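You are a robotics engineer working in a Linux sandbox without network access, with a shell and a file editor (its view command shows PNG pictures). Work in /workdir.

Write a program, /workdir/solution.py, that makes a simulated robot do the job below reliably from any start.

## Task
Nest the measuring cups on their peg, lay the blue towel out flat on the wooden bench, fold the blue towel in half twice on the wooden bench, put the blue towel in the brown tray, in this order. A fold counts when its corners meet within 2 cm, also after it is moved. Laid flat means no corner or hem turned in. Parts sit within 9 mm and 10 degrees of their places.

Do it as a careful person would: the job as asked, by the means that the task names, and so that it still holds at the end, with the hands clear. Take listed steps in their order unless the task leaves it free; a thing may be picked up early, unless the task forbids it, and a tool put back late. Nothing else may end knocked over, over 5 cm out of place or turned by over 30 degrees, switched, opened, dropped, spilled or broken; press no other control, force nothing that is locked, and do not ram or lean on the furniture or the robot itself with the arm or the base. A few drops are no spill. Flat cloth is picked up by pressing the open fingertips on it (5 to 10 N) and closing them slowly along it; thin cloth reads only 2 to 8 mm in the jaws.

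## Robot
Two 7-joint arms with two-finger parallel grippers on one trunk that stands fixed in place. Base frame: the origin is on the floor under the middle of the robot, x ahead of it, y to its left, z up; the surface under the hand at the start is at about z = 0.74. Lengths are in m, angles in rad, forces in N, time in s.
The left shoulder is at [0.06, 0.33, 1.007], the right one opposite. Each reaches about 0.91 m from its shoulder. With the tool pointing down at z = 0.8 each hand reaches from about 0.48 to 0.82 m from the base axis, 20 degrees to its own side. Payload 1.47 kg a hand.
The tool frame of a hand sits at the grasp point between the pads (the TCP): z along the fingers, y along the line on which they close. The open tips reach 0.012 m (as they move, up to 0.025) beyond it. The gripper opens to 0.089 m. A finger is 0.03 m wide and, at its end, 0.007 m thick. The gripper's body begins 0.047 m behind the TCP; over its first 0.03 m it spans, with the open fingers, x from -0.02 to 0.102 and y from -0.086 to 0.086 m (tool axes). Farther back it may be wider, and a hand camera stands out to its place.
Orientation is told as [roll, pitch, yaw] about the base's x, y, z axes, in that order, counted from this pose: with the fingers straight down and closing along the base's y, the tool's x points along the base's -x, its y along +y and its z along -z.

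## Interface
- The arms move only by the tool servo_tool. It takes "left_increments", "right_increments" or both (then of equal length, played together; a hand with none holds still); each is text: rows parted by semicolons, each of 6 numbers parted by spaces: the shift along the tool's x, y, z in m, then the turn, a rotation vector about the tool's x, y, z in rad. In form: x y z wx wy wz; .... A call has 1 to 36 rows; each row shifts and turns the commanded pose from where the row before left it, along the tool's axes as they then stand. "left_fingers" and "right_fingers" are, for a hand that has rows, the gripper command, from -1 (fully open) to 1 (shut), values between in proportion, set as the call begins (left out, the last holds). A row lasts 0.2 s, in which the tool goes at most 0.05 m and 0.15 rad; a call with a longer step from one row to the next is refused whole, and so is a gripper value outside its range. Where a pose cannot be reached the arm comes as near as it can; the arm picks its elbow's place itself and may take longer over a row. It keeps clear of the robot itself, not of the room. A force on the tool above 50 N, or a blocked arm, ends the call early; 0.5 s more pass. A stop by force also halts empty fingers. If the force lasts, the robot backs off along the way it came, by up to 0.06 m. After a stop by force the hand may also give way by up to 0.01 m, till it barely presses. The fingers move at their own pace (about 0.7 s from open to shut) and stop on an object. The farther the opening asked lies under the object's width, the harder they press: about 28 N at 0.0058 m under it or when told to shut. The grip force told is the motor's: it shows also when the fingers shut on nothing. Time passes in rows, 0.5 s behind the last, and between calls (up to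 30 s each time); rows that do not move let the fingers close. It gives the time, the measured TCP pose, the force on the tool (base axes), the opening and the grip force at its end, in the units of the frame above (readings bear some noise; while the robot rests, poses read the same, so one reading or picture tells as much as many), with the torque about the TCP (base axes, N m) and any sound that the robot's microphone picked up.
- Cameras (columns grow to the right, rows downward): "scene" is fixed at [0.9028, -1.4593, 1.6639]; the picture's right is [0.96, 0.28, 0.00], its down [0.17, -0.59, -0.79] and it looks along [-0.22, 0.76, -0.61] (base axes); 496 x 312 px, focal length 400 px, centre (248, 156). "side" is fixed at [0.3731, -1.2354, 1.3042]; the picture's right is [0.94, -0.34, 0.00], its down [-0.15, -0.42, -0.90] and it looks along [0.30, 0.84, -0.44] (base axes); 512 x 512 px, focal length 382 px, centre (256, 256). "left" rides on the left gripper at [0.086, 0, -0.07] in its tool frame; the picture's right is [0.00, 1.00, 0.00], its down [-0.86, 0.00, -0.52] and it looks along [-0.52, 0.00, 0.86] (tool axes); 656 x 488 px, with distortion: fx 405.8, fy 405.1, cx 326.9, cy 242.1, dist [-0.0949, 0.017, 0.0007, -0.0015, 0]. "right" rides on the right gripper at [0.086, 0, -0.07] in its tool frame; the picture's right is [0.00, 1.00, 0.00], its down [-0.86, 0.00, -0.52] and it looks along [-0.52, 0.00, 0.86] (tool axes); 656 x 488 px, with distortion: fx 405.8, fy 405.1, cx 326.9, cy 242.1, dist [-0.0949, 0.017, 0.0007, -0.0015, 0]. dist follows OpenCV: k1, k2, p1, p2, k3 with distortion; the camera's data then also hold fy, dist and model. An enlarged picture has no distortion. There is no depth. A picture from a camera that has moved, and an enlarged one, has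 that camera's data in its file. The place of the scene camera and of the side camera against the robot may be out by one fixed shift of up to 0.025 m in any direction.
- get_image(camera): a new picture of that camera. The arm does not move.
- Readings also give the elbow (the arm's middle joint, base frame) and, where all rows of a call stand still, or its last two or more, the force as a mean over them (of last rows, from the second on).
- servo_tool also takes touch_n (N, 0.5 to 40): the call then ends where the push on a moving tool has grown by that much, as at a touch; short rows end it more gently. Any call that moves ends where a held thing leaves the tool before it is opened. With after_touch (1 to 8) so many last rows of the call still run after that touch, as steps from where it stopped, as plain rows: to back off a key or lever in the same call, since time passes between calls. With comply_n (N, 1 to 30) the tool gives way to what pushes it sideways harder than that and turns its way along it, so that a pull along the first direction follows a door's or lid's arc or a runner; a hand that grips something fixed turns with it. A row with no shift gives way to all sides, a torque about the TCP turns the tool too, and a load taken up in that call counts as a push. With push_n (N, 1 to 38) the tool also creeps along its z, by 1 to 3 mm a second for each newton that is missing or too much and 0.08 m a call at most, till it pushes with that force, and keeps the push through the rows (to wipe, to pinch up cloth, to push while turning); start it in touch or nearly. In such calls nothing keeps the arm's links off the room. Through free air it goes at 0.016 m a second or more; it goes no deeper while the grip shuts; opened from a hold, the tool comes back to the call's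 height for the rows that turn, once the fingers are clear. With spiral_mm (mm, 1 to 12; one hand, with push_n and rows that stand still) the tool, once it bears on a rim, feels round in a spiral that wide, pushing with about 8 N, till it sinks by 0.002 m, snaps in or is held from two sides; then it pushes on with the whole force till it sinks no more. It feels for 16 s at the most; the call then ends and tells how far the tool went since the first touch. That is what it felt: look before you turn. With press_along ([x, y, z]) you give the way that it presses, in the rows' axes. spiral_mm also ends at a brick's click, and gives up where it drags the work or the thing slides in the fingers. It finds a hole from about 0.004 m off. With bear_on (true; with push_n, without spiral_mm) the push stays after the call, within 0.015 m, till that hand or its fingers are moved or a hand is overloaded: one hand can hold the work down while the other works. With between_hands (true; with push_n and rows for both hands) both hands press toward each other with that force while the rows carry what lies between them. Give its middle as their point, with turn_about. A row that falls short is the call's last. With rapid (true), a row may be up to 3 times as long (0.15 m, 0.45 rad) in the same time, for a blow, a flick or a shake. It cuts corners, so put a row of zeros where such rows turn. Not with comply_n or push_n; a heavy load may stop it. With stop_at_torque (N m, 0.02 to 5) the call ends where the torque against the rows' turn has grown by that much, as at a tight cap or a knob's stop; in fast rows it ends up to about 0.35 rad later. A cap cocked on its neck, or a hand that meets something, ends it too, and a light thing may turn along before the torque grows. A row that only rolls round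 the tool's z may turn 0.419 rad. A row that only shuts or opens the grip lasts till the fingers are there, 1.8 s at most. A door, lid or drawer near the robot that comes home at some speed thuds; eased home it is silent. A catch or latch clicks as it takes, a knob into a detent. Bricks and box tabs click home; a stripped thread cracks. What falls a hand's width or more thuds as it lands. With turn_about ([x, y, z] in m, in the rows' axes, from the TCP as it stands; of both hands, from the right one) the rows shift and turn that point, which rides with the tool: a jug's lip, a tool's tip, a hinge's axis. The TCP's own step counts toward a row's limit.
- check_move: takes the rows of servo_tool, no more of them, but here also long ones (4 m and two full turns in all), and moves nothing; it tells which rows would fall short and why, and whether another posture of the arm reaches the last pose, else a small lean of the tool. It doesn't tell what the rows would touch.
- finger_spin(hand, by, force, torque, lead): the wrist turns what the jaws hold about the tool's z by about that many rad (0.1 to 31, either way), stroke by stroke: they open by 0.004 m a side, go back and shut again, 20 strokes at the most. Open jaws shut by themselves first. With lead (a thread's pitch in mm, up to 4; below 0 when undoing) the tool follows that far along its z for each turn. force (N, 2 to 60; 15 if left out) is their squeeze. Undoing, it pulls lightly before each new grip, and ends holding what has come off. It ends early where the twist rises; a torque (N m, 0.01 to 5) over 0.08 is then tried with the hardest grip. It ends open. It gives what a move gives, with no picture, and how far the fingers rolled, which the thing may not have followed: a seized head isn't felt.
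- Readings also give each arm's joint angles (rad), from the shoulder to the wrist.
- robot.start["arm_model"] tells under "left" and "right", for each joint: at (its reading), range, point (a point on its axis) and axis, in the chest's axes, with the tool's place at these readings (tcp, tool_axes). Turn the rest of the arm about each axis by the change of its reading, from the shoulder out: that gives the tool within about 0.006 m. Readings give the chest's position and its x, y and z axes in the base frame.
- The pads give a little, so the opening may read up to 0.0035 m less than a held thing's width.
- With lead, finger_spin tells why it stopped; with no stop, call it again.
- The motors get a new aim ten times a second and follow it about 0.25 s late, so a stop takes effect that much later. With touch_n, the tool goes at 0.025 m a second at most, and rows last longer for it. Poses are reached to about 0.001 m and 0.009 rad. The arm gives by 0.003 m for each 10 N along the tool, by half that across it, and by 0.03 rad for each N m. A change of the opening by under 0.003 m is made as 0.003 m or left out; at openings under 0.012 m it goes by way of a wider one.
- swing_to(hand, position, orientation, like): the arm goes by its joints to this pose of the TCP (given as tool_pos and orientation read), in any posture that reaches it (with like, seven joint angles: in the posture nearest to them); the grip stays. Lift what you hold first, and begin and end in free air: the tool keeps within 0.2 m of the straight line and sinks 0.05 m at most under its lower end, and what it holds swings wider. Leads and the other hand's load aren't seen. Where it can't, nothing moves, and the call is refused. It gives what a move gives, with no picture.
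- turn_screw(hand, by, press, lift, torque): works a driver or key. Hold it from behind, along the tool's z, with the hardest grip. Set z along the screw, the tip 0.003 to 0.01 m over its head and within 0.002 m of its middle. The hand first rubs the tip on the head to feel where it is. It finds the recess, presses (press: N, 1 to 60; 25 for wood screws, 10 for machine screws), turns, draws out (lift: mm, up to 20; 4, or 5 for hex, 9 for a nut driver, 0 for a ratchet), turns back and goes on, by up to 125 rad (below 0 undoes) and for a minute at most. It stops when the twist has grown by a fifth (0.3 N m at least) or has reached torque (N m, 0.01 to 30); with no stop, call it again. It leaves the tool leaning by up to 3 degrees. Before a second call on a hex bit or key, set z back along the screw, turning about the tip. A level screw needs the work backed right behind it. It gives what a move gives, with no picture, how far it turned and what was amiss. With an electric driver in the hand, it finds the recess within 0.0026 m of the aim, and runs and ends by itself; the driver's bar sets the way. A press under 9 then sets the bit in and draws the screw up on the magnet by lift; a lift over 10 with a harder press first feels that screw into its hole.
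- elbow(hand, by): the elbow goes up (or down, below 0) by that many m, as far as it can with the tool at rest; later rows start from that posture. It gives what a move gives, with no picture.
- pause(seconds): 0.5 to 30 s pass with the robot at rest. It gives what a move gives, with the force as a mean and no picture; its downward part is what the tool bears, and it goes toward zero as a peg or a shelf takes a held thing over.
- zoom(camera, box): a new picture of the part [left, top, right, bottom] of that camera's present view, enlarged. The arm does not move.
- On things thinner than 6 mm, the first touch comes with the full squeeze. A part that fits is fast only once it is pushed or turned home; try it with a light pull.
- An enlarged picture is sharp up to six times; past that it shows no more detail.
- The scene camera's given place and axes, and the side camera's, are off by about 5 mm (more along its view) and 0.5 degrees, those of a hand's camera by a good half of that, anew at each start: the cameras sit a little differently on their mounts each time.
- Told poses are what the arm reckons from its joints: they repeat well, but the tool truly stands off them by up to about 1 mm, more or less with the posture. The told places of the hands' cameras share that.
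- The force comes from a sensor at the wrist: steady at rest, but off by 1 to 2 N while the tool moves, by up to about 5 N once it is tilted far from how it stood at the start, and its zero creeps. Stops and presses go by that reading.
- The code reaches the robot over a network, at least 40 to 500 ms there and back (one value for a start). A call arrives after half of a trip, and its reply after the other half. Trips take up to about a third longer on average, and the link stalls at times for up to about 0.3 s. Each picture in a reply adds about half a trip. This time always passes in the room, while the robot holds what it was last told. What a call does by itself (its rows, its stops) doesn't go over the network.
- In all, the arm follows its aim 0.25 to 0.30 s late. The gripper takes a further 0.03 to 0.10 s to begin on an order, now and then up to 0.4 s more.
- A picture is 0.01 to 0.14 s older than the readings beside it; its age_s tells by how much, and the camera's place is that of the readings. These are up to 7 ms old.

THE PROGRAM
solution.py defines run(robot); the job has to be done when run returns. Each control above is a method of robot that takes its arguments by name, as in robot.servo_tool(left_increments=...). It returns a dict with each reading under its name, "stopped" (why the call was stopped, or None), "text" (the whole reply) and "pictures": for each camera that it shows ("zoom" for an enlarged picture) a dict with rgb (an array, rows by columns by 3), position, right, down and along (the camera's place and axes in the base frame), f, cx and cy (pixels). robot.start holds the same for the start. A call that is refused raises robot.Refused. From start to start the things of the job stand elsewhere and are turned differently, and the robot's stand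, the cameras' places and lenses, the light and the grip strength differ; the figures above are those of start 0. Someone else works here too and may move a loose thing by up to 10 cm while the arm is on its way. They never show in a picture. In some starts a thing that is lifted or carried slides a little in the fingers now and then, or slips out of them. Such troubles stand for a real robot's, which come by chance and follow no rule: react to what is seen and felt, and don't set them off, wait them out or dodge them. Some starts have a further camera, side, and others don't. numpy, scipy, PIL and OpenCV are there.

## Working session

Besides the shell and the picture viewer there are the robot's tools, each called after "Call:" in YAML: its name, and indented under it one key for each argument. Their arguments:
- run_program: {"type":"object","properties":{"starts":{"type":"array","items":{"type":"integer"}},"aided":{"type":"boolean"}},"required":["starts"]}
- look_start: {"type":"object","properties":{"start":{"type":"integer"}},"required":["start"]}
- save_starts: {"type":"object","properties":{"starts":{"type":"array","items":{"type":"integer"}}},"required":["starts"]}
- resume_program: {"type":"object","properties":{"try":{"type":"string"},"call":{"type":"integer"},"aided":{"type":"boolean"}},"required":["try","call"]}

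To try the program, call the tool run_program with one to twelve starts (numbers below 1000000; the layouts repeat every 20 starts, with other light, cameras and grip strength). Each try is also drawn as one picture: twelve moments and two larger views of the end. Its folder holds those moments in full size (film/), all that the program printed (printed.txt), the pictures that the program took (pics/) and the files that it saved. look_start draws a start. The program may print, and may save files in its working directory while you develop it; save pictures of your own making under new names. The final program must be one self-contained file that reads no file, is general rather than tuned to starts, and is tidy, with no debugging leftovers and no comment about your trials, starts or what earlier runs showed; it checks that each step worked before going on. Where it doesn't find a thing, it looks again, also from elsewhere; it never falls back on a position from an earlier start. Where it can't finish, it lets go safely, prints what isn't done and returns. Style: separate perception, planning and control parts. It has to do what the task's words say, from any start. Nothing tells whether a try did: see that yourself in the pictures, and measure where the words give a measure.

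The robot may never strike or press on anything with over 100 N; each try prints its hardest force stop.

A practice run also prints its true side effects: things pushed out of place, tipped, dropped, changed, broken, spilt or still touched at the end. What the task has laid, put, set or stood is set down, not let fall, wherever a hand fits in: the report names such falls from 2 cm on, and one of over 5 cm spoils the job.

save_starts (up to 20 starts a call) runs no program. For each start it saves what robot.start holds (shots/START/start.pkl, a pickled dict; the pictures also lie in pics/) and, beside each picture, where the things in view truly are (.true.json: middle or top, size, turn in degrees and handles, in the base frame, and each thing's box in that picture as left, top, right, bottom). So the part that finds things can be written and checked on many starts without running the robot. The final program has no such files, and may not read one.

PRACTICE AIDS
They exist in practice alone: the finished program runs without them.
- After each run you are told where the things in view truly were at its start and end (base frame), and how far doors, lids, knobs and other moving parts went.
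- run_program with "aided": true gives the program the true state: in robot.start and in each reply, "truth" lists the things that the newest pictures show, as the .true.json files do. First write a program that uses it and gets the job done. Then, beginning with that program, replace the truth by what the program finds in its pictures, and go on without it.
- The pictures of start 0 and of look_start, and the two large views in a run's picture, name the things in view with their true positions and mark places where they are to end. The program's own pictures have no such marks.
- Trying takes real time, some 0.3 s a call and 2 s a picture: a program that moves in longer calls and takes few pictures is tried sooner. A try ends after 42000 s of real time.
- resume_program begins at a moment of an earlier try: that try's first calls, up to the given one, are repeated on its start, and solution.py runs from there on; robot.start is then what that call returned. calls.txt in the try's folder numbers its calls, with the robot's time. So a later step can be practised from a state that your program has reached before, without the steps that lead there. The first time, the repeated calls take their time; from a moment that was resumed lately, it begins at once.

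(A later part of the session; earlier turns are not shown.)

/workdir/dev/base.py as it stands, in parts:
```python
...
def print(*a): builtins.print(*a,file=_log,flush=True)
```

```bash
cd /workdir; ls; ls runs; cat src/00_head.py src/10_control.py src/20_vision.py
```

```text
__pycache__
dev
mk.sh
pics
runs
shots
show.py
solution.py
src
start0
tmp
tools_sheet.py
002_start0
003_start0
003_start1
003_start2
003_start3
003_start4
003_start5
004_start0
004_start1
004_start3
005_start0
005_start1
005_start2
005_start5
005_start6
005_start8
006_start0
006_start12
006_start2
006_start5
006_start6
006_start7
007_start1
"""Nest the measuring cups, lay the towel flat, fold it twice and put it in the tray."""
import numpy as np
import cv2
from scipy.optimize import least_squares
from scipy.spatial.transform import Rotation

HANDS = ("left", "right")
SIDE = {"left": 1.0, "right": -1.0}
UP = np.array([0.0, 0.0, 1.0])
BENCH_Z = 0.74

# ----------------------------------------------------------------------------
# Geometry
# ----------------------------------------------------------------------------
FINGERS_DOWN = np.diag([-1.0, 1.0, -1.0])


def unit(v):
    v = np.asarray(v, float)
    return v / max(np.linalg.norm(v), 1e-12)


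def wrap(angle):
    return (angle + np.pi) % (2 * np.pi) - np.pi


def heading(v):
    return float(np.arctan2(v[1], v[0]))


def direction(angle):
    return np.array([np.cos(angle), np.sin(angle)])


def normal(v):
    """The plane vector turned a quarter turn counterclockwise."""
    return np.array([-v[1], v[0]])


def at_height(xy, z):
    return np.array([xy[0], xy[1], z])


def turn(vector):
    return cv2.Rodrigues(np.asarray(vector, float))[0]


def turn_vector(matrix):
    return Rotation.from_matrix(matrix).as_rotvec()


def tool_axes(yaw, lean=(0.0, 0.0)):
    """Fingers down at this yaw, then swung toward the plane vector lean by its length (rad)."""
    return turn([lean[1], -lean[0], 0.0]) @ turn([0.0, 0.0, yaw]) @ FINGERS_DOWN


# ----------------------------------------------------------------------------
# Control: arms
# ----------------------------------------------------------------------------
class Kinematics:
    """Forward and inverse kinematics of one arm, from the model that the robot tells."""

    def __init__(self, start, hand):
        model = start["arm_model"][hand]
        chest = np.array(start["chest position"])
        self.side = SIDE[hand]
        self.zero = np.array(model["at"])
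        self.limits = np.array(model["range"])
        self.points = np.array(model["point"]) + chest
        self.axes = np.array([unit(a) for a in model["axis"]])
        self.tcp = np.array(model["tcp"]) + chest
        self.tool = np.array(model["tool_axes"]).T

    def forward(self, joints):
        """The tool's place and axes, and each joint's place and axis."""
        rot, shift, points, axes = np.eye(3), np.zeros(3), [], []
        for point, axis, angle in zip(self.points, self.axes, joints - self.zero):
            points.append(rot @ point + shift)
            axes.append(rot @ axis)
            step = turn(axis * angle)
            shift = shift + rot @ (point - step @ point)
            rot = rot @ step
        return rot @ self.tcp + shift, rot @ self.tool, np.array(points), np.array(axes)

    def solve(self, place, axes, seed):
        joints = np.array(seed, float)
        for _ in range(40):
            tcp, tool, points, joint_axes = self.forward(joints)
            error = np.r_[place - tcp, 0.3 * turn_vector(axes @ tool.T)]
            if np.linalg.norm(error) < 3e-4:
                return joints
            jacobian = np.r_[np.cross(joint_axes, tcp - points).T, 0.3 * joint_axes.T]
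            step = jacobian.T @ np.linalg.solve(jacobian @ jacobian.T + 1e-4 * np.eye(6), error)
            joints = joints + step * min(1.0, 0.4 / np.abs(step).max())
            joints[:6] = np.clip(joints[:6], self.limits[:6, 0] + 0.05, self.limits[:6, 1] - 0.05)
        return None

    def posture(self, place, axes):
        """Joint angles with the elbow up and the last joint unwound, or None out of reach."""
        wrist = place - 0.25 * axes[:, 2] - self.points[0]
        seed = np.array([-self.side * heading(wrist), 0.2, 0.0, 1.8, 0.0, 1.2, 0.0])
        tool = self.forward(seed)[1]
        roll = heading(tool.T @ axes[:, 0])
        seed[6] = -self.side * roll
        joints = self.solve(place, axes, seed)
        if joints is not None:
            joints[6] = wrap(joints[6])
        return joints

    def strain(self, place, axes):
        """How awkward a pose is: under 1 is well in reach, infinite is out of it."""
        joints = self.posture(place, axes)
        if joints is None:
            return np.inf
        return max(abs(joints[6]) / 2.75, (1.5 - joints[3]) / 0.85, (joints[3] - 1.5) / 1.4)


class Arms:
    """Moves the hands along paths given in the base frame."""

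    ROW_SHIFT, ROW_TURN, ROWS = 0.048, 0.145, 36
    FULL_OPENING = 0.0888

    def __init__(self, robot):
        self.robot = robot
        self.state = robot.start
        self.model = {hand: Kinematics(robot.start, hand) for hand in HANDS}

    def place(self, hand):
        return np.array(self.state[hand + "_tool_pos"])

    def axes(self, hand):
        return Rotation.from_euler("xyz", self.state[hand + "_orientation"]).as_matrix() @ FINGERS_DOWN

    def joints(self, hand):
        return np.array(self.state[hand + "_joint angles"])

    def force(self, hand):
        return np.array(self.state[hand + "_contact_force"])

    def opening(self, hand):
        return self.state[hand + "_opening"]

    def _servo(self, rows, openings, options):
        arguments = dict(options)
        for hand, hand_rows in rows.items():
            arguments[hand + "_increments"] = "; ".join(" ".join(f"{v:.6f}" for v in row) for row in hand_rows)
            if hand in openings:
                arguments[hand + "_fingers"] = float(np.clip(1 - 2 * openings[hand] / self.FULL_OPENING, -1, 1))
        self.state = self.robot.servo_tool(**arguments)
        return not self.state["stopped"]

    def follow(self, paths, speed=0.24, openings=None, **options):
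        """Runs the hands together through their lists of (place, axes); False if the robot stopped early."""
        poses = {hand: (self.place(hand), self.axes(hand)) for hand in paths}
        rows = {hand: [] for hand in paths}
        for goals in zip(*paths.values()):
            legs = {hand: (place - poses[hand][0], turn_vector(poses[hand][1].T @ axes))
                    for hand, (place, axes) in zip(paths, goals)}
            count = max(max(np.linalg.norm(shift) / min(0.2 * speed, self.ROW_SHIFT),
                            np.linalg.norm(twist) / self.ROW_TURN) for shift, twist in legs.values())
            count = max(1, int(np.ceil(count - 1e-6)))
            for (hand, (shift, twist)), goal in zip(legs.items(), goals):
                for k in range(count):
                    axes = poses[hand][1] @ turn(twist * k / count)
                    rows[hand].append(np.r_[axes.T @ shift, twist] / count)
                poses[hand] = goal
        total = len(next(iter(rows.values())))
        return all(self._servo({hand: r[first:first + self.ROWS] for hand, r in rows.items()}, openings or {}, options)
                   for first in range(0, total, self.ROWS))

    def move(self, hand, place, axes=None, opening=None, **options):
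        """A straight move of one hand."""
        axes = self.axes(hand) if axes is None else axes
        return self.follow({hand: [(np.asarray(place, float), axes)]},
                           openings=None if opening is None else {hand: opening}, **options)

    def shift(self, shifts, **options):
        """Shifts each hand by its vector, keeping its axes."""
        return self.follow({hand: [(self.place(hand) + by, self.axes(hand))] for hand, by in shifts.items()}, **options)

    def grip(self, openings, rows=1, **options):
        """Sets the fingers while the hands stand still."""
        return self._servo({hand: [np.zeros(6)] * rows for hand in openings}, openings, options)

    def pause(self, seconds):
        self.state = self.robot.pause(seconds=seconds)

    def route(self, hand, place, axes):
        """Poses along the straight way to a goal, turning the way that keeps the wrist off its stop."""
        model, start, start_axes = self.model[hand], self.place(hand), self.axes(hand)
        cross = np.cross(start_axes[:, 2], axes[:, 2])
        swing = unit(cross) * np.arctan2(np.linalg.norm(cross), start_axes[:, 2] @ axes[:, 2])
        roll = heading((turn(swing) @ start_axes).T @ axes[:, 0])
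        joints = self.joints(hand)
        for share in (0.25, 0.5, 0.75, 1.0):
            step = model.solve(start + share * (place - start),
                               turn(share * swing) @ start_axes @ turn([0, 0, share * roll]), joints)
            joints = joints if step is None else step
        goal = model.posture(place, axes)
        if goal is not None:
            roll -= model.side * 2 * np.pi * round((goal[6] - joints[6]) / (2 * np.pi))
        return lambda share: (start + share * (place - start),
                              turn(share * swing) @ start_axes @ turn([0, 0, share * roll]))

    def travel(self, goals, openings=None, speed=0.24):
        """Takes the hands through free air to their (place, axes); True if all arrive."""
        routes = {hand: self.route(hand, np.asarray(place, float), axes) for hand, (place, axes) in goals.items()}
        self.follow({hand: [route(share) for share in (1 / 3, 2 / 3, 1.0)] for hand, route in routes.items()},
                    speed=speed, openings=openings)
        return all(self.is_at(hand, *goal) for hand, goal in goals.items())

    def swing(self, hand, place, axes):
        """Goes by the joints into the natural posture for a pose; False where the robot refuses."""
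        joints = self.model[hand].posture(np.asarray(place, float), axes)
        like = {} if joints is None else {"like": [float(q) for q in np.clip(joints, -3.0, 3.0)]}
        angles = Rotation.from_matrix(axes @ FINGERS_DOWN).as_euler("xyz")
        try:
            self.state = self.robot.swing_to(hand=hand, position=[float(v) for v in place],
                                             orientation=[float(v) for v in angles], **like)
        except self.robot.Refused:
            return False
        return self.is_at(hand, place, axes)

    def is_at(self, hand, place, axes):
        return (np.linalg.norm(self.place(hand) - place) < 0.008
                and np.linalg.norm(turn_vector(self.axes(hand).T @ axes)) < 0.04)


# ----------------------------------------------------------------------------
# Perception: cameras
# ----------------------------------------------------------------------------
class View:
    """One picture, with the place and lens of the camera that took it."""

    def __init__(self, picture):
        self.rgb = np.asarray(picture["rgb"])
        self.place = np.array(picture["position"], float)
        self.axes = np.array([picture["right"], picture["down"], picture["along"]], float).T
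        self.focal = np.array([picture["f"], picture.get("fy", picture["f"])])
        self.centre = np.array([picture["cx"], picture["cy"]]) - 0.5
        self.dist = np.array(picture.get("dist", np.zeros(5)), float)

    def _distort(self, x, y):
        k1, k2, p1, p2, k3 = self.dist
        r2 = np.minimum(x * x + y * y, 2.0)
        gain = 1 + r2 * (k1 + r2 * (k2 + r2 * k3))
        return np.stack([x * gain + 2 * p1 * x * y + p2 * (r2 + 2 * x * x),
                         y * gain + 2 * p2 * x * y + p1 * (r2 + 2 * y * y)], -1)

    def project(self, points):
        local = (np.asarray(points) - self.place) @ self.axes
        depth = np.maximum(local[..., 2], 1e-3)
        return self._distort(local[..., 0] / depth, local[..., 1] / depth) * self.focal + self.centre

    def rays(self, pixels):
        seen = (np.asarray(pixels, float) - self.centre) / self.focal
        ideal = seen.copy()
        for _ in range(8):
            ideal += seen - self._distort(ideal[..., 0], ideal[..., 1])
        return np.concatenate([ideal, np.ones_like(ideal[..., :1])], -1) @ self.axes.T

    def on_plane(self, pixels, z):
        rays = self.rays(pixels)
        return self.place + rays * ((z - self.place[2]) / rays[..., 2:])
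```

```bash
cd /workdir; cat dev/dbg.py dev/exp_common.py dev/exp3.py dev/offline.py show.py mk.sh tools_sheet.py; ls runs/007_start1 runs/007_start1/pics; cat runs/007_start1/log.txt | head -120
```

```text
# ---- development only ----
import time, os, pickle, builtins
np.set_printoptions(precision=3, suppress=True, linewidth=250)
_log = open('log.txt', 'a')
def log(*a): builtins.print(*a, file=_log, flush=True)
def start_no():
    import re
    m = re.search(r'start(\d+)', os.getcwd()); return int(m.group(1)) if m else 0
class Spy:
    def __init__(s, robot):
        s._r = robot; s.start = robot.start; s.Refused = robot.Refused; s.n = 0; s.truth = robot.start.get('truth'); s.t = 0
    def __getattr__(s, name):
        f = getattr(s._r, name)
        def call(**kw):
            t = time.time(); s.n += 1
            try: r = f(**kw)
            except s.Refused as e:
                log('#%d %s REFUSED %s' % (s.n, name, str(e)[:200])); raise
            if r.get('truth'): s.truth = r['truth']
            if 'time' in r:
                s.t = r['time']
                hs = [h for h in HANDS if h + '_increments' in kw or kw.get('hand') == h] or HANDS
                opts = {k: v for k, v in kw.items() if 'incr' not in k and k not in ('position', 'orientation', 'like', 'hand')}
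                rows = [kw[k].count(';') + 1 for k in kw if 'incr' in k]
                log('#%d t=%.1f w=%.0f %s%s %s' % (s.n, r['time'], time.time() - t, name[:5], rows[:1], ' '.join('%s=%s' % (k[:8], round(v, 2) if isinstance(v, float) else v) for k, v in opts.items())),
                    ' | '.join('%s %s %s F%s op%.4f/%.0f q%s' % (h[0], np.array(r[h + '_tool_pos']), np.round(r[h + '_orientation'], 2), np.array(r[h + '_contact_force']), r[h + '_opening'], r[h + '_gripper_force'], np.round(r[h + '_joint angles'], 1)) for h in hs),
                    (r['stopped'] or '')[:110], r.get('sound', ''))
            else: log('#%d %s %s' % (s.n, name, kw.get('camera', '')))
            return r
        return call
    def thing(s, key):
        for t in s.truth or []:
            if key in t['name']: return t
    def towel(s, cam='scene'):
        s.get_image(camera=cam); t = s.thing('towel')
        if t: log('   TOWEL open', t.get('lies_open'), 'top', t.get('top_z'), t.get('own_corners'), {k: v for k, v in t.items() if k not in ('name', 'centre', 'corners', 'top_z', 'own_corners', 'lies_open', 'box')})
        return t
CAM_TILT=0.545
def look_pose(hand, xy, height=0.5):
    """camera straight down over xy"""
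    az=heading(np.array(xy)-[0.06,0.33*SIDE[hand]])
    R=tool_axes(az+np.pi, CAM_TILT*direction(az))
    return at_height(xy,BENCH_Z+height)-R@np.array([0.086,0,-0.07]), R
def park(hand):
    return np.array([0.36,0.40*SIDE[hand],1.08]), tool_axes(np.pi)
def best_yaw(a,hand,p,yaw,lean=(0,0)):
    return min([yaw,yaw+np.pi],key=lambda y:a.model[hand].strain(p,tool_axes(y,lean)))
def pinch(a,specs,opening=0.05,push=6,rows=6):
    """specs hand->(xy,closing heading)"""
    G={}
    for h,(xy,cl) in specs.items():
        G[h]=(at_height(xy,0.86),tool_axes(best_yaw(a,h,at_height(xy,0.78),cl-np.pi/2)))
    a.travel(G,openings={h:opening for h in G})
    a.follow({h:[(at_height(G[h][0],0.773),G[h][1])] for h in G})
    for h in G: a.move(h,at_height(G[h][0],0.755),G[h][1],touch_n=3)
    a.grip({h:0 for h in G},rows=rows,push_n=push)
def gap_y(r):
    b=r.thing('board'); t=r.thing('tray'); return (b['centre'][1]+t['top'][1])/2
def corners(r,cam='scene'):
    for c in (cam,'side','left','right'):
        t=r.towel(c)
        if t: return np.array(t['own_corners']), np.array(t['centre'])
def yaw_of(a,h): return heading(-a.axes(h)[:2,0])
def lean_for(h,p):
    v=np.array(p[:2])-[0.06,0.33*SIDE[h]]; u=unit(v); d=np.linalg.norm(v)
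    for t in np.arange(0,1.3,0.05):
        w=np.array([d-0.15*np.sin(t)-0.0,p[2]+0.15*np.cos(t)-1.007])
        w=w+0.097*np.array([-np.sin(t),np.cos(t)])-0.076*np.array([np.cos(t),np.sin(t)])
        if np.linalg.norm(w)<0.59: break
    return t*u
def pose(h,p,yaw): return (np.array(p,float),tool_axes(yaw,lean_for(h,p)))
def stretch(a,limit=0.53):
    d=a.place('left')-a.place('right'); s=np.linalg.norm(d); u=d/s
    a.shift({'left':u*(limit-s)/2,'right':-u*(limit-s)/2},speed=0.025,touch_n=2.0)
    a.pause(0.5)
    d=a.place('left')-a.place('right'); s=np.linalg.norm(d); log('SPAN',s,a.force('left'),a.force('right'))
    return s
def release(a,hands):
    a.grip({h:0.05 for h in hands})
    a.shift({h:0.15*UP for h in hands})
def top_look(r,a,yc):
    a.travel({'right':park('right'),'left':look_pose('left',(0.5,yc))},openings={'left':0.089,'right':0.089})
    return corners(r,'left')
def inset(k,ctr,by=0.015):
    d=unit((ctr-k)[:2]); return (k[:2]+by*d,heading(d))
def run(robot):
    r=Spy(robot); a=Arms(r); s=start_no()
    a.travel({'left':(np.array([0.45,0.15,1.0]),tool_axes(np.pi)),'right':(np.array([0.45,-0.3,1.05]),tool_axes(-1.57,(0,1.0)))})
    r.get_image(camera='right'); r.zoom(camera='side',box=[60,0,260,200])
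    a.travel({'left':(np.array([0.45,0.15,1.0]),tool_axes(np.pi/2))}); r.get_image(camera='right')
    a.travel({'left':park('left'),'right':park('right')})
    res=[]
    def case(pl,yl,pr,yr,ll=(0,0),lr=(0,0)):
        G={'left':(np.array(pl),tool_axes(yl,ll)),'right':(np.array(pr),tool_axes(yr,lr))}
        ok=a.travel(G); log('CASE',pl,yl,pr,yr,ok, a.state['text'].split('\n')[0][:200] if not ok else '')
        res.append((G,ok,{h:a.joints(h) for h in HANDS}))
        if not ok: log([l for l in a.state['text'].split('\n') if not l.startswith(('left_','right_','chest','time'))])
    Z=0.9
    for gap in (0.25,0.15,0.08): case([0.5,gap/2,Z],3*np.pi/2,[0.5,-gap/2,Z],-3*np.pi/2)
    a.travel({'left':park('left'),'right':park('right')})
    for gap in (0.25,0.15,0.08): case([0.5,gap/2,Z],np.pi,[0.5,-gap/2,Z],-np.pi)
    a.travel({'left':park('left'),'right':park('right')})
    case([0.53,0.15,Z],np.pi,[0.34,-0.15,Z],-0.3)
    for y in (0.0,-0.1,-0.2,-0.28): case([0.53,y,Z],np.pi,[0.34,y,Z],-0.3,ll=lean_for('left',[0.53,y,Z]))
    a.travel({'left':(np.array([0.55,0.1,1.0]),tool_axes(np.pi))}); a.travel({'left':park('left'),'right':park('right')})
    case([0.34,0.15,Z],0.3,[0.53,-0.15,Z],-np.pi)
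    for y in (0.1,0.0,-0.1,-0.2,-0.28): case([0.34,y,Z],0.3,[0.53,y,Z],-np.pi)
    x=r.check_move(left_increments='0 -0.3 0 0 0 0; 0 0 0.05 0 0 0'); log(x)
    pickle.dump(res,open('res.pkl','wb'))
import json, glob, pickle
np.set_printoptions(precision=3, suppress=True, linewidth=200)
def load_pic(f):
    d=json.load(open(f[:-4]+'.json')); d['rgb']=cv2.imread(f)[:,:,::-1].copy(); return d
def ortho(v,x0=0.2,x1=0.9,y0=-0.5,y1=0.25,res=0.001,z=0.741):
    X,Y=np.meshgrid(np.arange(x0,x1,res),np.arange(y0,y1,res),indexing='ij')
    uv=v.project(np.stack([X,Y,np.full_like(X,z)],-1)).astype(np.float32)
    return cv2.remap(v.rgb,uv[...,0],uv[...,1],cv2.INTER_CUBIC)
import sys,glob
from tools_sheet import *
# usage: show.py run cam idx cols scale [starts...]
run,cams,idx,cols,scale=sys.argv[1:6]
ims=[];lab=[]
for d in sorted(glob.glob(f'runs/{run}_*'),key=lambda d:int(''.join(c for c in d.split('start')[-1].split('_')[0] if c.isdigit()) or 0)):
    if sys.argv[6:] and d.split('start')[-1] not in sys.argv[6:]: continue
    for cam in cams.split(','):
        F=sorted(glob.glob(f'{d}/pics/*_{cam}.png')) if not cam.startswith('.') else sorted(glob.glob(f'{d}/{cam[1:]}'))
        sel=eval(f'F[{idx}]') if F else []
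        for f in ([sel] if isinstance(sel,str) else sel): ims.append(cv2.imread(f)); lab.append(d.split('start')[-1]+' '+f.split('/')[-1][:-4])
sheet(ims,int(cols),'tmp/a.png',float(scale),lab)
#!/bin/bash
cd /workdir; cat "$@" > solution.py; python3 -m py_compile solution.py && date
import sys, cv2, numpy as np
def sheet(ims, cols, out, scale=1.0, labels=None):
    ims=[cv2.resize(i,None,fx=scale,fy=scale,interpolation=cv2.INTER_AREA if scale<1 else cv2.INTER_CUBIC) for i in ims]
    h=max(i.shape[0] for i in ims); w=max(i.shape[1] for i in ims)
    rows=(len(ims)+cols-1)//cols
    S=np.zeros((rows*h,cols*w,3),np.uint8)
    for k,i in enumerate(ims):
        r,c=divmod(k,cols); S[r*h:r*h+i.shape[0],c*w:c*w+i.shape[1]]=i
        if labels: cv2.putText(S,str(labels[k]),(c*w+4,r*h+16),cv2.FONT_HERSHEY_SIMPLEX,0.5,(0,255,255),1,cv2.LINE_AA)
    cv2.imwrite(out,S)
runs/007_start1:
calls.txt
film
film.png
log.txt
pics
printed.txt
res.pkl
solution.py

runs/007_start1/pics:
000_left.json
000_left.png
000_right.json
000_right.png
000_scene.json
000_scene.png
000_side.json
000_side.png
003_right.json
003_right.png
004_zoom.json
004_zoom.png
006_right.json
006_right.png
#1 t=5.5 w=3 servo[24]  l [0.451 0.15  1.   ] [-0.    0.   -3.14] F[ 0.1 -0.1  0. ] op0.0889/0 q[ 0.9 -0.2 -0.5  2.1 -0.1  1.2  0.5] | r [ 0.451 -0.3    1.05 ] [ 0.    1.   -1.57] F[-0.1  0.1  0.2] op0.0889/0 q[ 0.5 -0.2 -0.9  2.2  0.8  1.5 -2.1]  
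#2 get_image right
#3 zoom side
#4 t=9.3 w=2 servo[12]  l [0.449 0.15  1.   ] [-0.    0.    1.57] F[-0.2  0.2  0. ] op0.0889/0 q[ 1.1 -0.2 -0.6  2.1 -0.1  1.2 -1. ]  
#5 get_image right
#6 t=13.4 w=2 servo[15]  l [0.359 0.4   1.08 ] [ 0.   -0.    3.14] F[ 0.2  0.  -0.2] op0.0889/0 q[ 0.5 -0.7 -0.5  2.2 -0.3  1.5  0.1] | r [ 0.359 -0.4    1.08 ] [-0.   -0.    3.14] F[ 0.  -0.1 -0.1] op0.0889/0 q[-0.  -0.6 -0.1  2.2 -0.1  1.5 -0.1]  
#7 t=16.8 w=2 servo[12]  l [0.501 0.125 0.9  ] [-0.   -0.   -1.57] F[ 0.2  0.1 -0.1] op0.0889/0 q[ 0.5  0.1 -0.1  2.1  0.   0.9  2. ] | r [ 0.5   -0.125  0.899] [-0.    0.    1.57] F[ 0.  -0.1 -0.3] op0.0889/0 q[-0.   0.1  0.5  2.1 -0.1  0.9  2.1]  
CASE [0.5, 0.125, 0.9] 4.71238898038469 [0.5, -0.125, 0.9] -4.71238898038469 True 
#8 t=18.2 w=1 servo[3]  l [0.501 0.075 0.9  ] [ 0.01  0.   -1.57] F[-0.1  0.4  0. ] op0.0889/0 q[ 0.6  0.2 -0.1  2.   0.   0.9  2.1] | r [ 0.5   -0.075  0.901] [-0.   -0.    1.57] F[ 0.1 -0.2 -0.3] op0.0889/0 q[ 0.1  0.2  0.5  2.  -0.1  1.   2.2]  
CASE [0.5, 0.075, 0.9] 4.71238898038469 [0.5, -0.075, 0.9] -4.71238898038469 True 
#9 t=19.5 w=1 servo[3]  l [0.504 0.052 0.898] [-0.01 -0.04 -1.56] F[ 0.9 20.3 -1.3] op0.0889/0 q[ 0.6  0.2 -0.   2.   0.1  0.9  2.1] | r [ 0.505 -0.051  0.898] [ 0.   -0.04  1.56] F[ -0.9 -20.1   1.1] op0.0889/0 q[ 0.1  0.3  0.5  1.9 -0.1  0.9  2.2]  
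CASE [0.5, 0.04, 0.9] 4.71238898038469 [0.5, -0.04, 0.9] -4.71238898038469 False time: 19.5
["left joints allow a turn about the tool's z of: [1.222, -0.873]", "right joints allow a turn about the tool's z of: [0.873, -5.76]"]
#10 t=22.8 w=2 servo[12]  l [0.359 0.384 1.093] [-0.03  0.01  3.13] F[ 0.1  0.3 -0.3] op0.0889/0 q[ 0.5 -0.7 -0.5  2.2 -0.3  1.6  0.2] | r [ 0.359 -0.384  1.094] [ 0.04  0.   -3.13] F[-0.6 -0.1 -0.1] op0.0889/0 q[-0.  -0.6 -0.1  2.2 -0.1  1.5 -0.1]  
#11 t=25.5 w=2 servo[9]  l [0.499 0.124 0.899] [-0.   -0.    3.14] F[ 0.   0.1 -0.2] op0.0889/0 q[ 0.8  0.1 -0.3  2.1  0.1  0.9  0.4] | r [ 0.499 -0.124  0.899] [ 0.   -0.01  3.14] F[ 0.  -0.1 -0.2] op0.0889/0 q[ 0.2  0.1  0.3  2.1 -0.   0.9  0.5]  
CASE [0.5, 0.125, 0.9] 3.141592653589793 [0.5, -0.125, 0.9] -3.141592653589793 True 
#12 t=26.9 w=1 servo[3]  l [0.503 0.084 0.899] [ 0.02 -0.   -3.13] F[ 0.8 14.9 -0.4] op0.0870/0 q[ 0.8  0.2 -0.3  2.   0.1  0.9  0.4] | r [ 0.502 -0.085  0.899] [-0.02  0.    3.14] F[ -0.7 -14.5   0. ] op0.0870/0 q[ 0.2  0.2  0.3  2.  -0.   0.9  0.5]  
CASE [0.5, 0.075, 0.9] 3.141592653589793 [0.5, -0.075, 0.9] -3.141592653589793 False time: 26.9
["left joints allow a turn about the tool's z of: [3.491, -2.618]", "right joints allow a turn about the tool's z of: [2.443, -3.665]"]
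#13 t=28.3 w=1 servo[3]  l [0.509 0.082 0.894] [ 0.08 -0.02 -3.1 ] F[ 0.8  1.7 -1.3] op0.0889/0 q[ 0.7  0.2 -0.3  2.   0.2  0.9  0.4] | r [ 0.508 -0.079  0.894] [-0.08  0.    3.11] F[ 0.3 -1.4 -0.8] op0.0889/0 q[0.2 0.2 0.3 2.  0.  0.9 0.5] stopped in row 3 (left hand): the force on the tool passed its limit at 59 N (the readings are from after the  
CASE [0.5, 0.04, 0.9] 3.141592653589793 [0.5, -0.04, 0.9] -3.141592653589793 False time: 28.3
['left hand out of reach, approached as far as the arm can: row 3 (row 3: the arm would meet the other arm; short by 0.013 m and 0.0 rad)', 'right hand out of reach, approached as far as the arm can: row 3 (row 3: the arm would meet the other arm; short by 0.007 m and 0.0 rad)', "left joints allow a turn about the tool's z of: [3.491, -2.618]", "right joints allow a turn about the tool's z of: [2.618, -4.189]", 'stops so far: 1, the hardest at 59 N', 'stopped in row 3 (left hand): the force on the tool passed its limit at 59 N (the readings are from after the stop) (hand on the other arm); the commanded pose is now the measured one']
#14 t=31.8 w=2 servo[9]  l [0.359 0.394 1.092] [-0.04  0.   -3.14] F[ 0.1  0.1 -0.3] op0.0828/0 q[ 0.5 -0.7 -0.5  2.2 -0.3  1.6  0.1] | r [ 0.361 -0.393  1.094] [ 0.04 -0.   -3.14] F[ 0.1 -0.3 -0.3] op0.0889/0 q[-0.  -0.6 -0.1  2.2 -0.1  1.5 -0.1]  
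#15 t=37.6 w=3 servo[21]  l [0.529 0.149 0.9  ] [-0.    0.    3.14] F[0.2 0.4 0.1] op0.0828/0 q[ 0.7  0.2 -0.3  2.   0.1  0.9  0.3] | r [ 0.34 -0.15  0.9 ] [-0.   0.  -0.3] F[ 0.1 -0.1 -0.2] op0.0889/0 q[ 0.8 -0.4 -0.3  2.6 -0.1  0.9 -2.2]  
CASE [0.53, 0.15, 0.9] 3.141592653589793 [0.34, -0.15, 0.9] -0.3 True 
#16 t=39.7 w=1 servo[6]  l [ 0.529 -0.001  0.9  ] [ 0.   -0.    3.14] F[-0.1  0.  -0.1] op0.0828/0 q[ 0.8  0.4 -0.3  1.7  0.1  1.   0.5] | r [0.339 0.    0.9  ] [ 0.   0.  -0.3] F[-0.1 -0.3 -0.2] op0.0889/0 q[ 1.  -0.  -0.1  2.3  0.   0.9 -2. ]  
CASE [0.53, 0.0, 0.9] 3.141592653589793 [0.34, 0.0, 0.9] -0.3 True 
#17 t=41.9 w=1 servo[3]  l [ 0.53  -0.099  0.901] [-0.    0.    3.14] F[ 0.2  0.3 -0.1] op0.0828/0 q[ 0.9  0.6 -0.2  1.3  0.1  1.2  0.7] | r [ 0.341 -0.1    0.9  ] [ 0.  -0.  -0.3] F[ 0.  -0.3 -0.2] op0.0889/0 q[ 0.9 -0.3 -0.2  2.5 -0.1  0.9 -2.1]  
CASE [0.53, -0.1, 0.9] 3.141592653589793 [0.34, -0.1, 0.9] -0.3 True 
#18 t=44.1 w=1 servo[3]  l [ 0.531 -0.199  0.899] [ 0.19  0.16 -3.13] F[0.1 0.4 0.2] op0.0828/0 q[ 1.   0.7 -0.2  1.3  0.2  0.9  0.8] | r [ 0.341 -0.199  0.9  ] [-0.   0.  -0.3] F[ 0.  -0.3 -0.2] op0.0889/0 q[ 0.8 -0.5 -0.3  2.7 -0.2  0.9 -2.3]  
CASE [0.53, -0.2, 0.9] 3.141592653589793 [0.34, -0.2, 0.9] -0.3 True 
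#19 t=45.6 w=1 servo[3]  l [ 0.53  -0.281  0.901] [ 0.41  0.29 -3.08] F[0.1 0.2 0.9] op0.0828/0 q[ 1.   0.8 -0.2  1.2  0.2  0.6  0.8] | r [ 0.339 -0.281  0.899] [ 0.01 -0.   -0.3 ] F[ 0.  -0.1  0. ] op0.0889/0 q[ 0.6 -0.6 -0.4  2.8 -0.3  1.  -2.4]  
CASE [0.53, -0.28, 0.9] 3.141592653589793 [0.34, -0.28, 0.9] -0.3 True 
#20 t=49.0 w=2 servo[9]  l [0.55  0.099 0.999] [ 0.    0.   -3.14] F[0.  0.2 0. ] op0.0828/0 q[ 0.7  0.2 -0.3  1.7  0.1  1.2  0.4]  
#21 t=54.8 w=4 servo[21]  l [0.361 0.4   1.08 ] [-0.    0.   -3.14] F[0.1 0.4 0. ] op0.0828/0 q[ 0.5 -0.7 -0.5  2.2 -0.3  1.5  0.1] | r [ 0.36  -0.4    1.079] [ 0.   -0.   -3.14] F[ 0.  -0.2  0. ] op0.0889/0 q[-0.1 -0.6 -0.1  2.2 -0.   1.5 -0.2]  
#22 t=60.6 w=3 servo[21]  l [0.338 0.15  0.9  ] [-0.   0.   0.3] F[0.2 0.  0.2] op0.0828/0 q[ 1.5 -0.6 -0.9  2.6 -0.6  1.  -1.8] | r [ 0.53  -0.151  0.9  ] [ 0.   -0.    3.14] F[ 0.1 -0.4 -0.2] op0.0889/0 q[ 0.1  0.2  0.3  2.  -0.1  0.9  0.4]  
CASE [0.34, 0.15, 0.9] 0.3 [0.53, -0.15, 0.9] -3.141592653589793 True 
#23 t=62.9 w=1 servo[6]  l [0.341 0.1   0.9  ] [0.  0.  0.3] F[ 0.4  0.2 -0.1] op0.0828/0 q[ 1.7 -0.5 -0.9  2.5 -0.4  1.  -1.8] | r [0.53  0.101 0.9  ] [ 0.    0.   -3.14] F[-0.1 -0.3 -0.2] op0.0889/0 q[ 0.5  0.7  0.3  1.3 -0.2  1.2  0.9]  
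CASE [0.34, 0.1, 0.9] 0.3 [0.53, 0.1, 0.9] -3.141592653589793 True 
#24 t=65.1 w=1 servo[3]  l [0.341 0.001 0.899] [0.  0.  0.3] F[0.1 0.  0.1] op0.0828/0 q[ 2.  -0.1 -1.1  2.3 -0.1  0.9 -1.9] | r [0.53  0.    0.899] [ 0.    0.   -3.14] F[-0.1 -0.3 -0.3] op0.0889/0 q[ 0.3  0.4  0.3  1.7 -0.2  1.   0.7]  
CASE [0.34, 0.0, 0.9] 0.3 [0.53, 0.0, 0.9] -3.141592653589793 True 
#25 t=67.3 w=1 servo[3]  l [ 0.339 -0.1    0.9  ] [-0.   0.   0.3] F[0.  0.2 0. ] op0.0828/0 q[ 1.9  0.4 -1.   2.   0.4  1.  -2.1] | r [ 0.53  -0.1    0.899] [ 0.    0.   -3.14] F[-0.1  0.1  0. ] op0.0889/0 q[ 0.2  0.3  0.3  1.9 -0.1  1.   0.5]  
CASE [0.34, -0.1, 0.9] 0.3 [0.53, -0.1, 0.9] -3.141592653589793 True 
#26 t=69.5 w=1 servo[3]  l [ 0.341 -0.2    0.901] [ 0.  -0.   0.3] F[ 0.4  0.2 -0.1] op0.0828/0 q[ 1.7  0.7 -0.8  1.5  0.5  1.2 -2.1] | r [ 0.53 -0.2   0.9 ] [-0.   -0.    3.14] F[-0.2 -0.1 -0.2] op0.0889/0 q[ 0.   0.1  0.2  2.1 -0.   0.9  0.3]  
CASE [0.34, -0.2, 0.9] 0.3 [0.53, -0.2, 0.9] -3.141592653589793 True 
#27 t=71.7 w=1 servo[3]  l [ 0.34  -0.281  0.899] [ 0.  -0.   0.3] F[ 0.1  0.  -0.2] op0.0828/0 q[ 1.5  0.9 -0.7  1.1  0.5  1.4 -1.9] | r [ 0.53  -0.28   0.899] [ 0.    0.   -3.14] F[-0.2 -0.1 -0.2] op0.0889/0 q[-0.1  0.1  0.2  2.1 -0.   0.9  0.1]  
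CASE [0.34, -0.28, 0.9] 0.3 [0.53, -0.28, 0.9] -3.141592653589793 True 
#28 check_move 
{'stopped': None, 'text': 'left hand would fall short: row 1, 2 (row 1: the arm would meet the other arm; short by 0.268 m and 0.0 rad; no clear posture reaches the last pose from here)', 'left hand would fall short': 'row 1, 2 (row 1: the arm would meet the other arm; short by 0.268 m and 0.0 rad; no clear posture reaches the last pose from here)', 'pictures': {}}
```

```bash
cd /workdir; python3 show.py 007 right,zoom ':' 2 1.0
```

```text
(no output)
```

View /workdir/tmp/a.png

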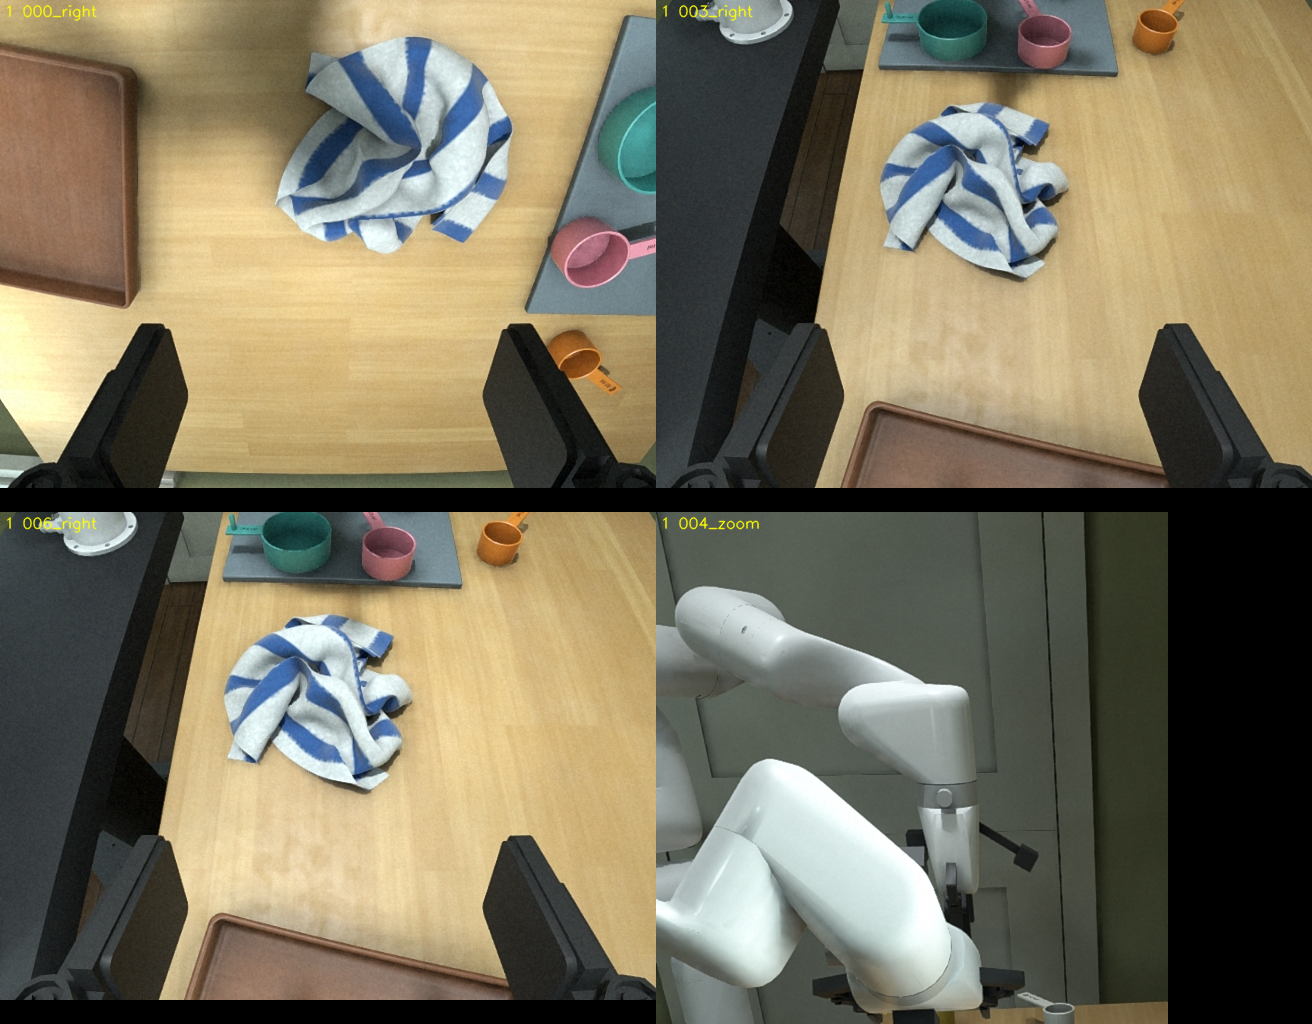

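View /workdir/start0/pics/000_side.png

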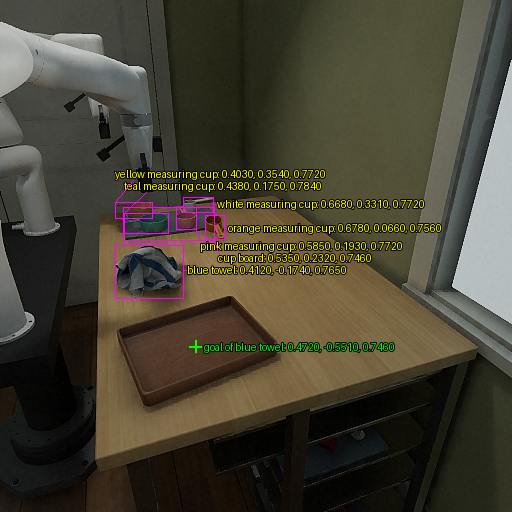

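```bash
cd /workdir; python3 - <<'E'
import json
t=json.load(open('shots/0/pics/000_scene.true.json'))
print(json.dumps(t)[:3000])
E
ls shots/0/pics; cat start0/pics/000_left.json
```

```text
{"time_s": 0.0, "things": [{"name": "teal measuring cup", "centre": [0.438, 0.175, 0.784], "size": [0.104, 0.155, 0.064], "yaw": -91.0, "tilt": 0, "foot_top_z": [0.752, 0.816], "box": [236, 72, 269, 92]}, {"name": "yellow measuring cup", "centre": [0.403, 0.354, 0.772], "size": [0.09, 0.148, 0.04], "yaw": -114.0, "tilt": 0, "foot_top_z": [0.752, 0.792], "box": [244, 58, 269, 75]}, {"name": "pink measuring cup", "centre": [0.585, 0.193, 0.772], "size": [0.076, 0.141, 0.04], "yaw": 179.0, "tilt": 0, "foot_top_z": [0.752, 0.792], "box": [274, 74, 291, 96]}, {"name": "orange measuring cup", "centre": [0.678, 0.066, 0.756], "size": [0.063, 0.135, 0.04], "yaw": 1.0, "tilt": 19, "foot_top_z": [0.714, 0.798], "box": [293, 90, 307, 114]}, {"name": "white measuring cup", "centre": [0.668, 0.331, 0.772], "size": [0.052, 0.129, 0.04], "yaw": 101.0, "tilt": 0, "foot_top_z": [0.752, 0.792], "box": [294, 68, 321, 80]}, {"name": "blue towel", "centre": [0.412, -0.174, 0.765], "corners": [[0.338, -0.086, 0.75], [0.359, -0.29, 0.742], [0.475, -0.284, 0.747], [0.462, -0.076, 0.77]], "top_z": 0.815, "own_corners": [[0.491, -0.258, 0.741], [0.449, -0.118, 0.76], [0.411, -0.122, 0.815], [0.359, -0.29, 0.742]], "lies_open": 0.22, "box": [197, 105, 245, 145]}, {"name": "wooden bench", "top": [0.665, -0.16, 0.74], "size": [1.18, 0.78], "yaw": -90.0}, {"name": "linen tray", "top": [0.472, -0.551, 0.746], "size": [0.213, 0.278], "yaw": -80.0}, {"name": "cup board", "centre": [0.535, 0.232, 0.746], "size": [0.23, 0.36, 0.012], "yaw": -91.0, "tilt": 0, "foot_top_z": [0.74, 0.752], "box": [232, 69, 317, 103]}]}
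000_left.json
000_left.png
000_left.true.json
000_right.json
000_right.png
000_right.true.json
000_scene.json
000_scene.png
000_scene.true.json
000_side.json
000_side.png
000_side.true.json
{"position": [0.2588, 0.1845, 1.1751], "right": [-0.0019, 1.0, 0.0015], "down": [0.856, 0.0008, 0.5171], "along": [0.5171, 0.0023, -0.856], "f": 405.8, "cx": 326.9, "cy": 242.1, "fy": 405.1, "dist": [-0.0949, 0.017, 0.0007, -0.0015, 0], "model": "radial", "age_s": 0.096}
```

```bash
cd /workdir; python3 - <<'E'
import json,glob,numpy as np
for s in range(20):
    T={}
    for f in glob.glob(f'shots/{s}/pics/*.true.json'):
        t=json.load(open(f))
        t=t if isinstance(t,list) else t.get('truth',t)
        for x in t: T[x['name']]=x
    print(s,' | '.join('%s %s y%s%s'%(k[:4],v.get('centre',v.get('top')),v.get('yaw'),(' tilt%s'%v['tilt']) if 'tilt' in v else '') for k,v in sorted(T.items()) if 'cup' in k))
E
```

```text
Traceback (most recent call last):
  File "<stdin>", line 7, in <module>
TypeError: string indices must be integers, not 'str'
```

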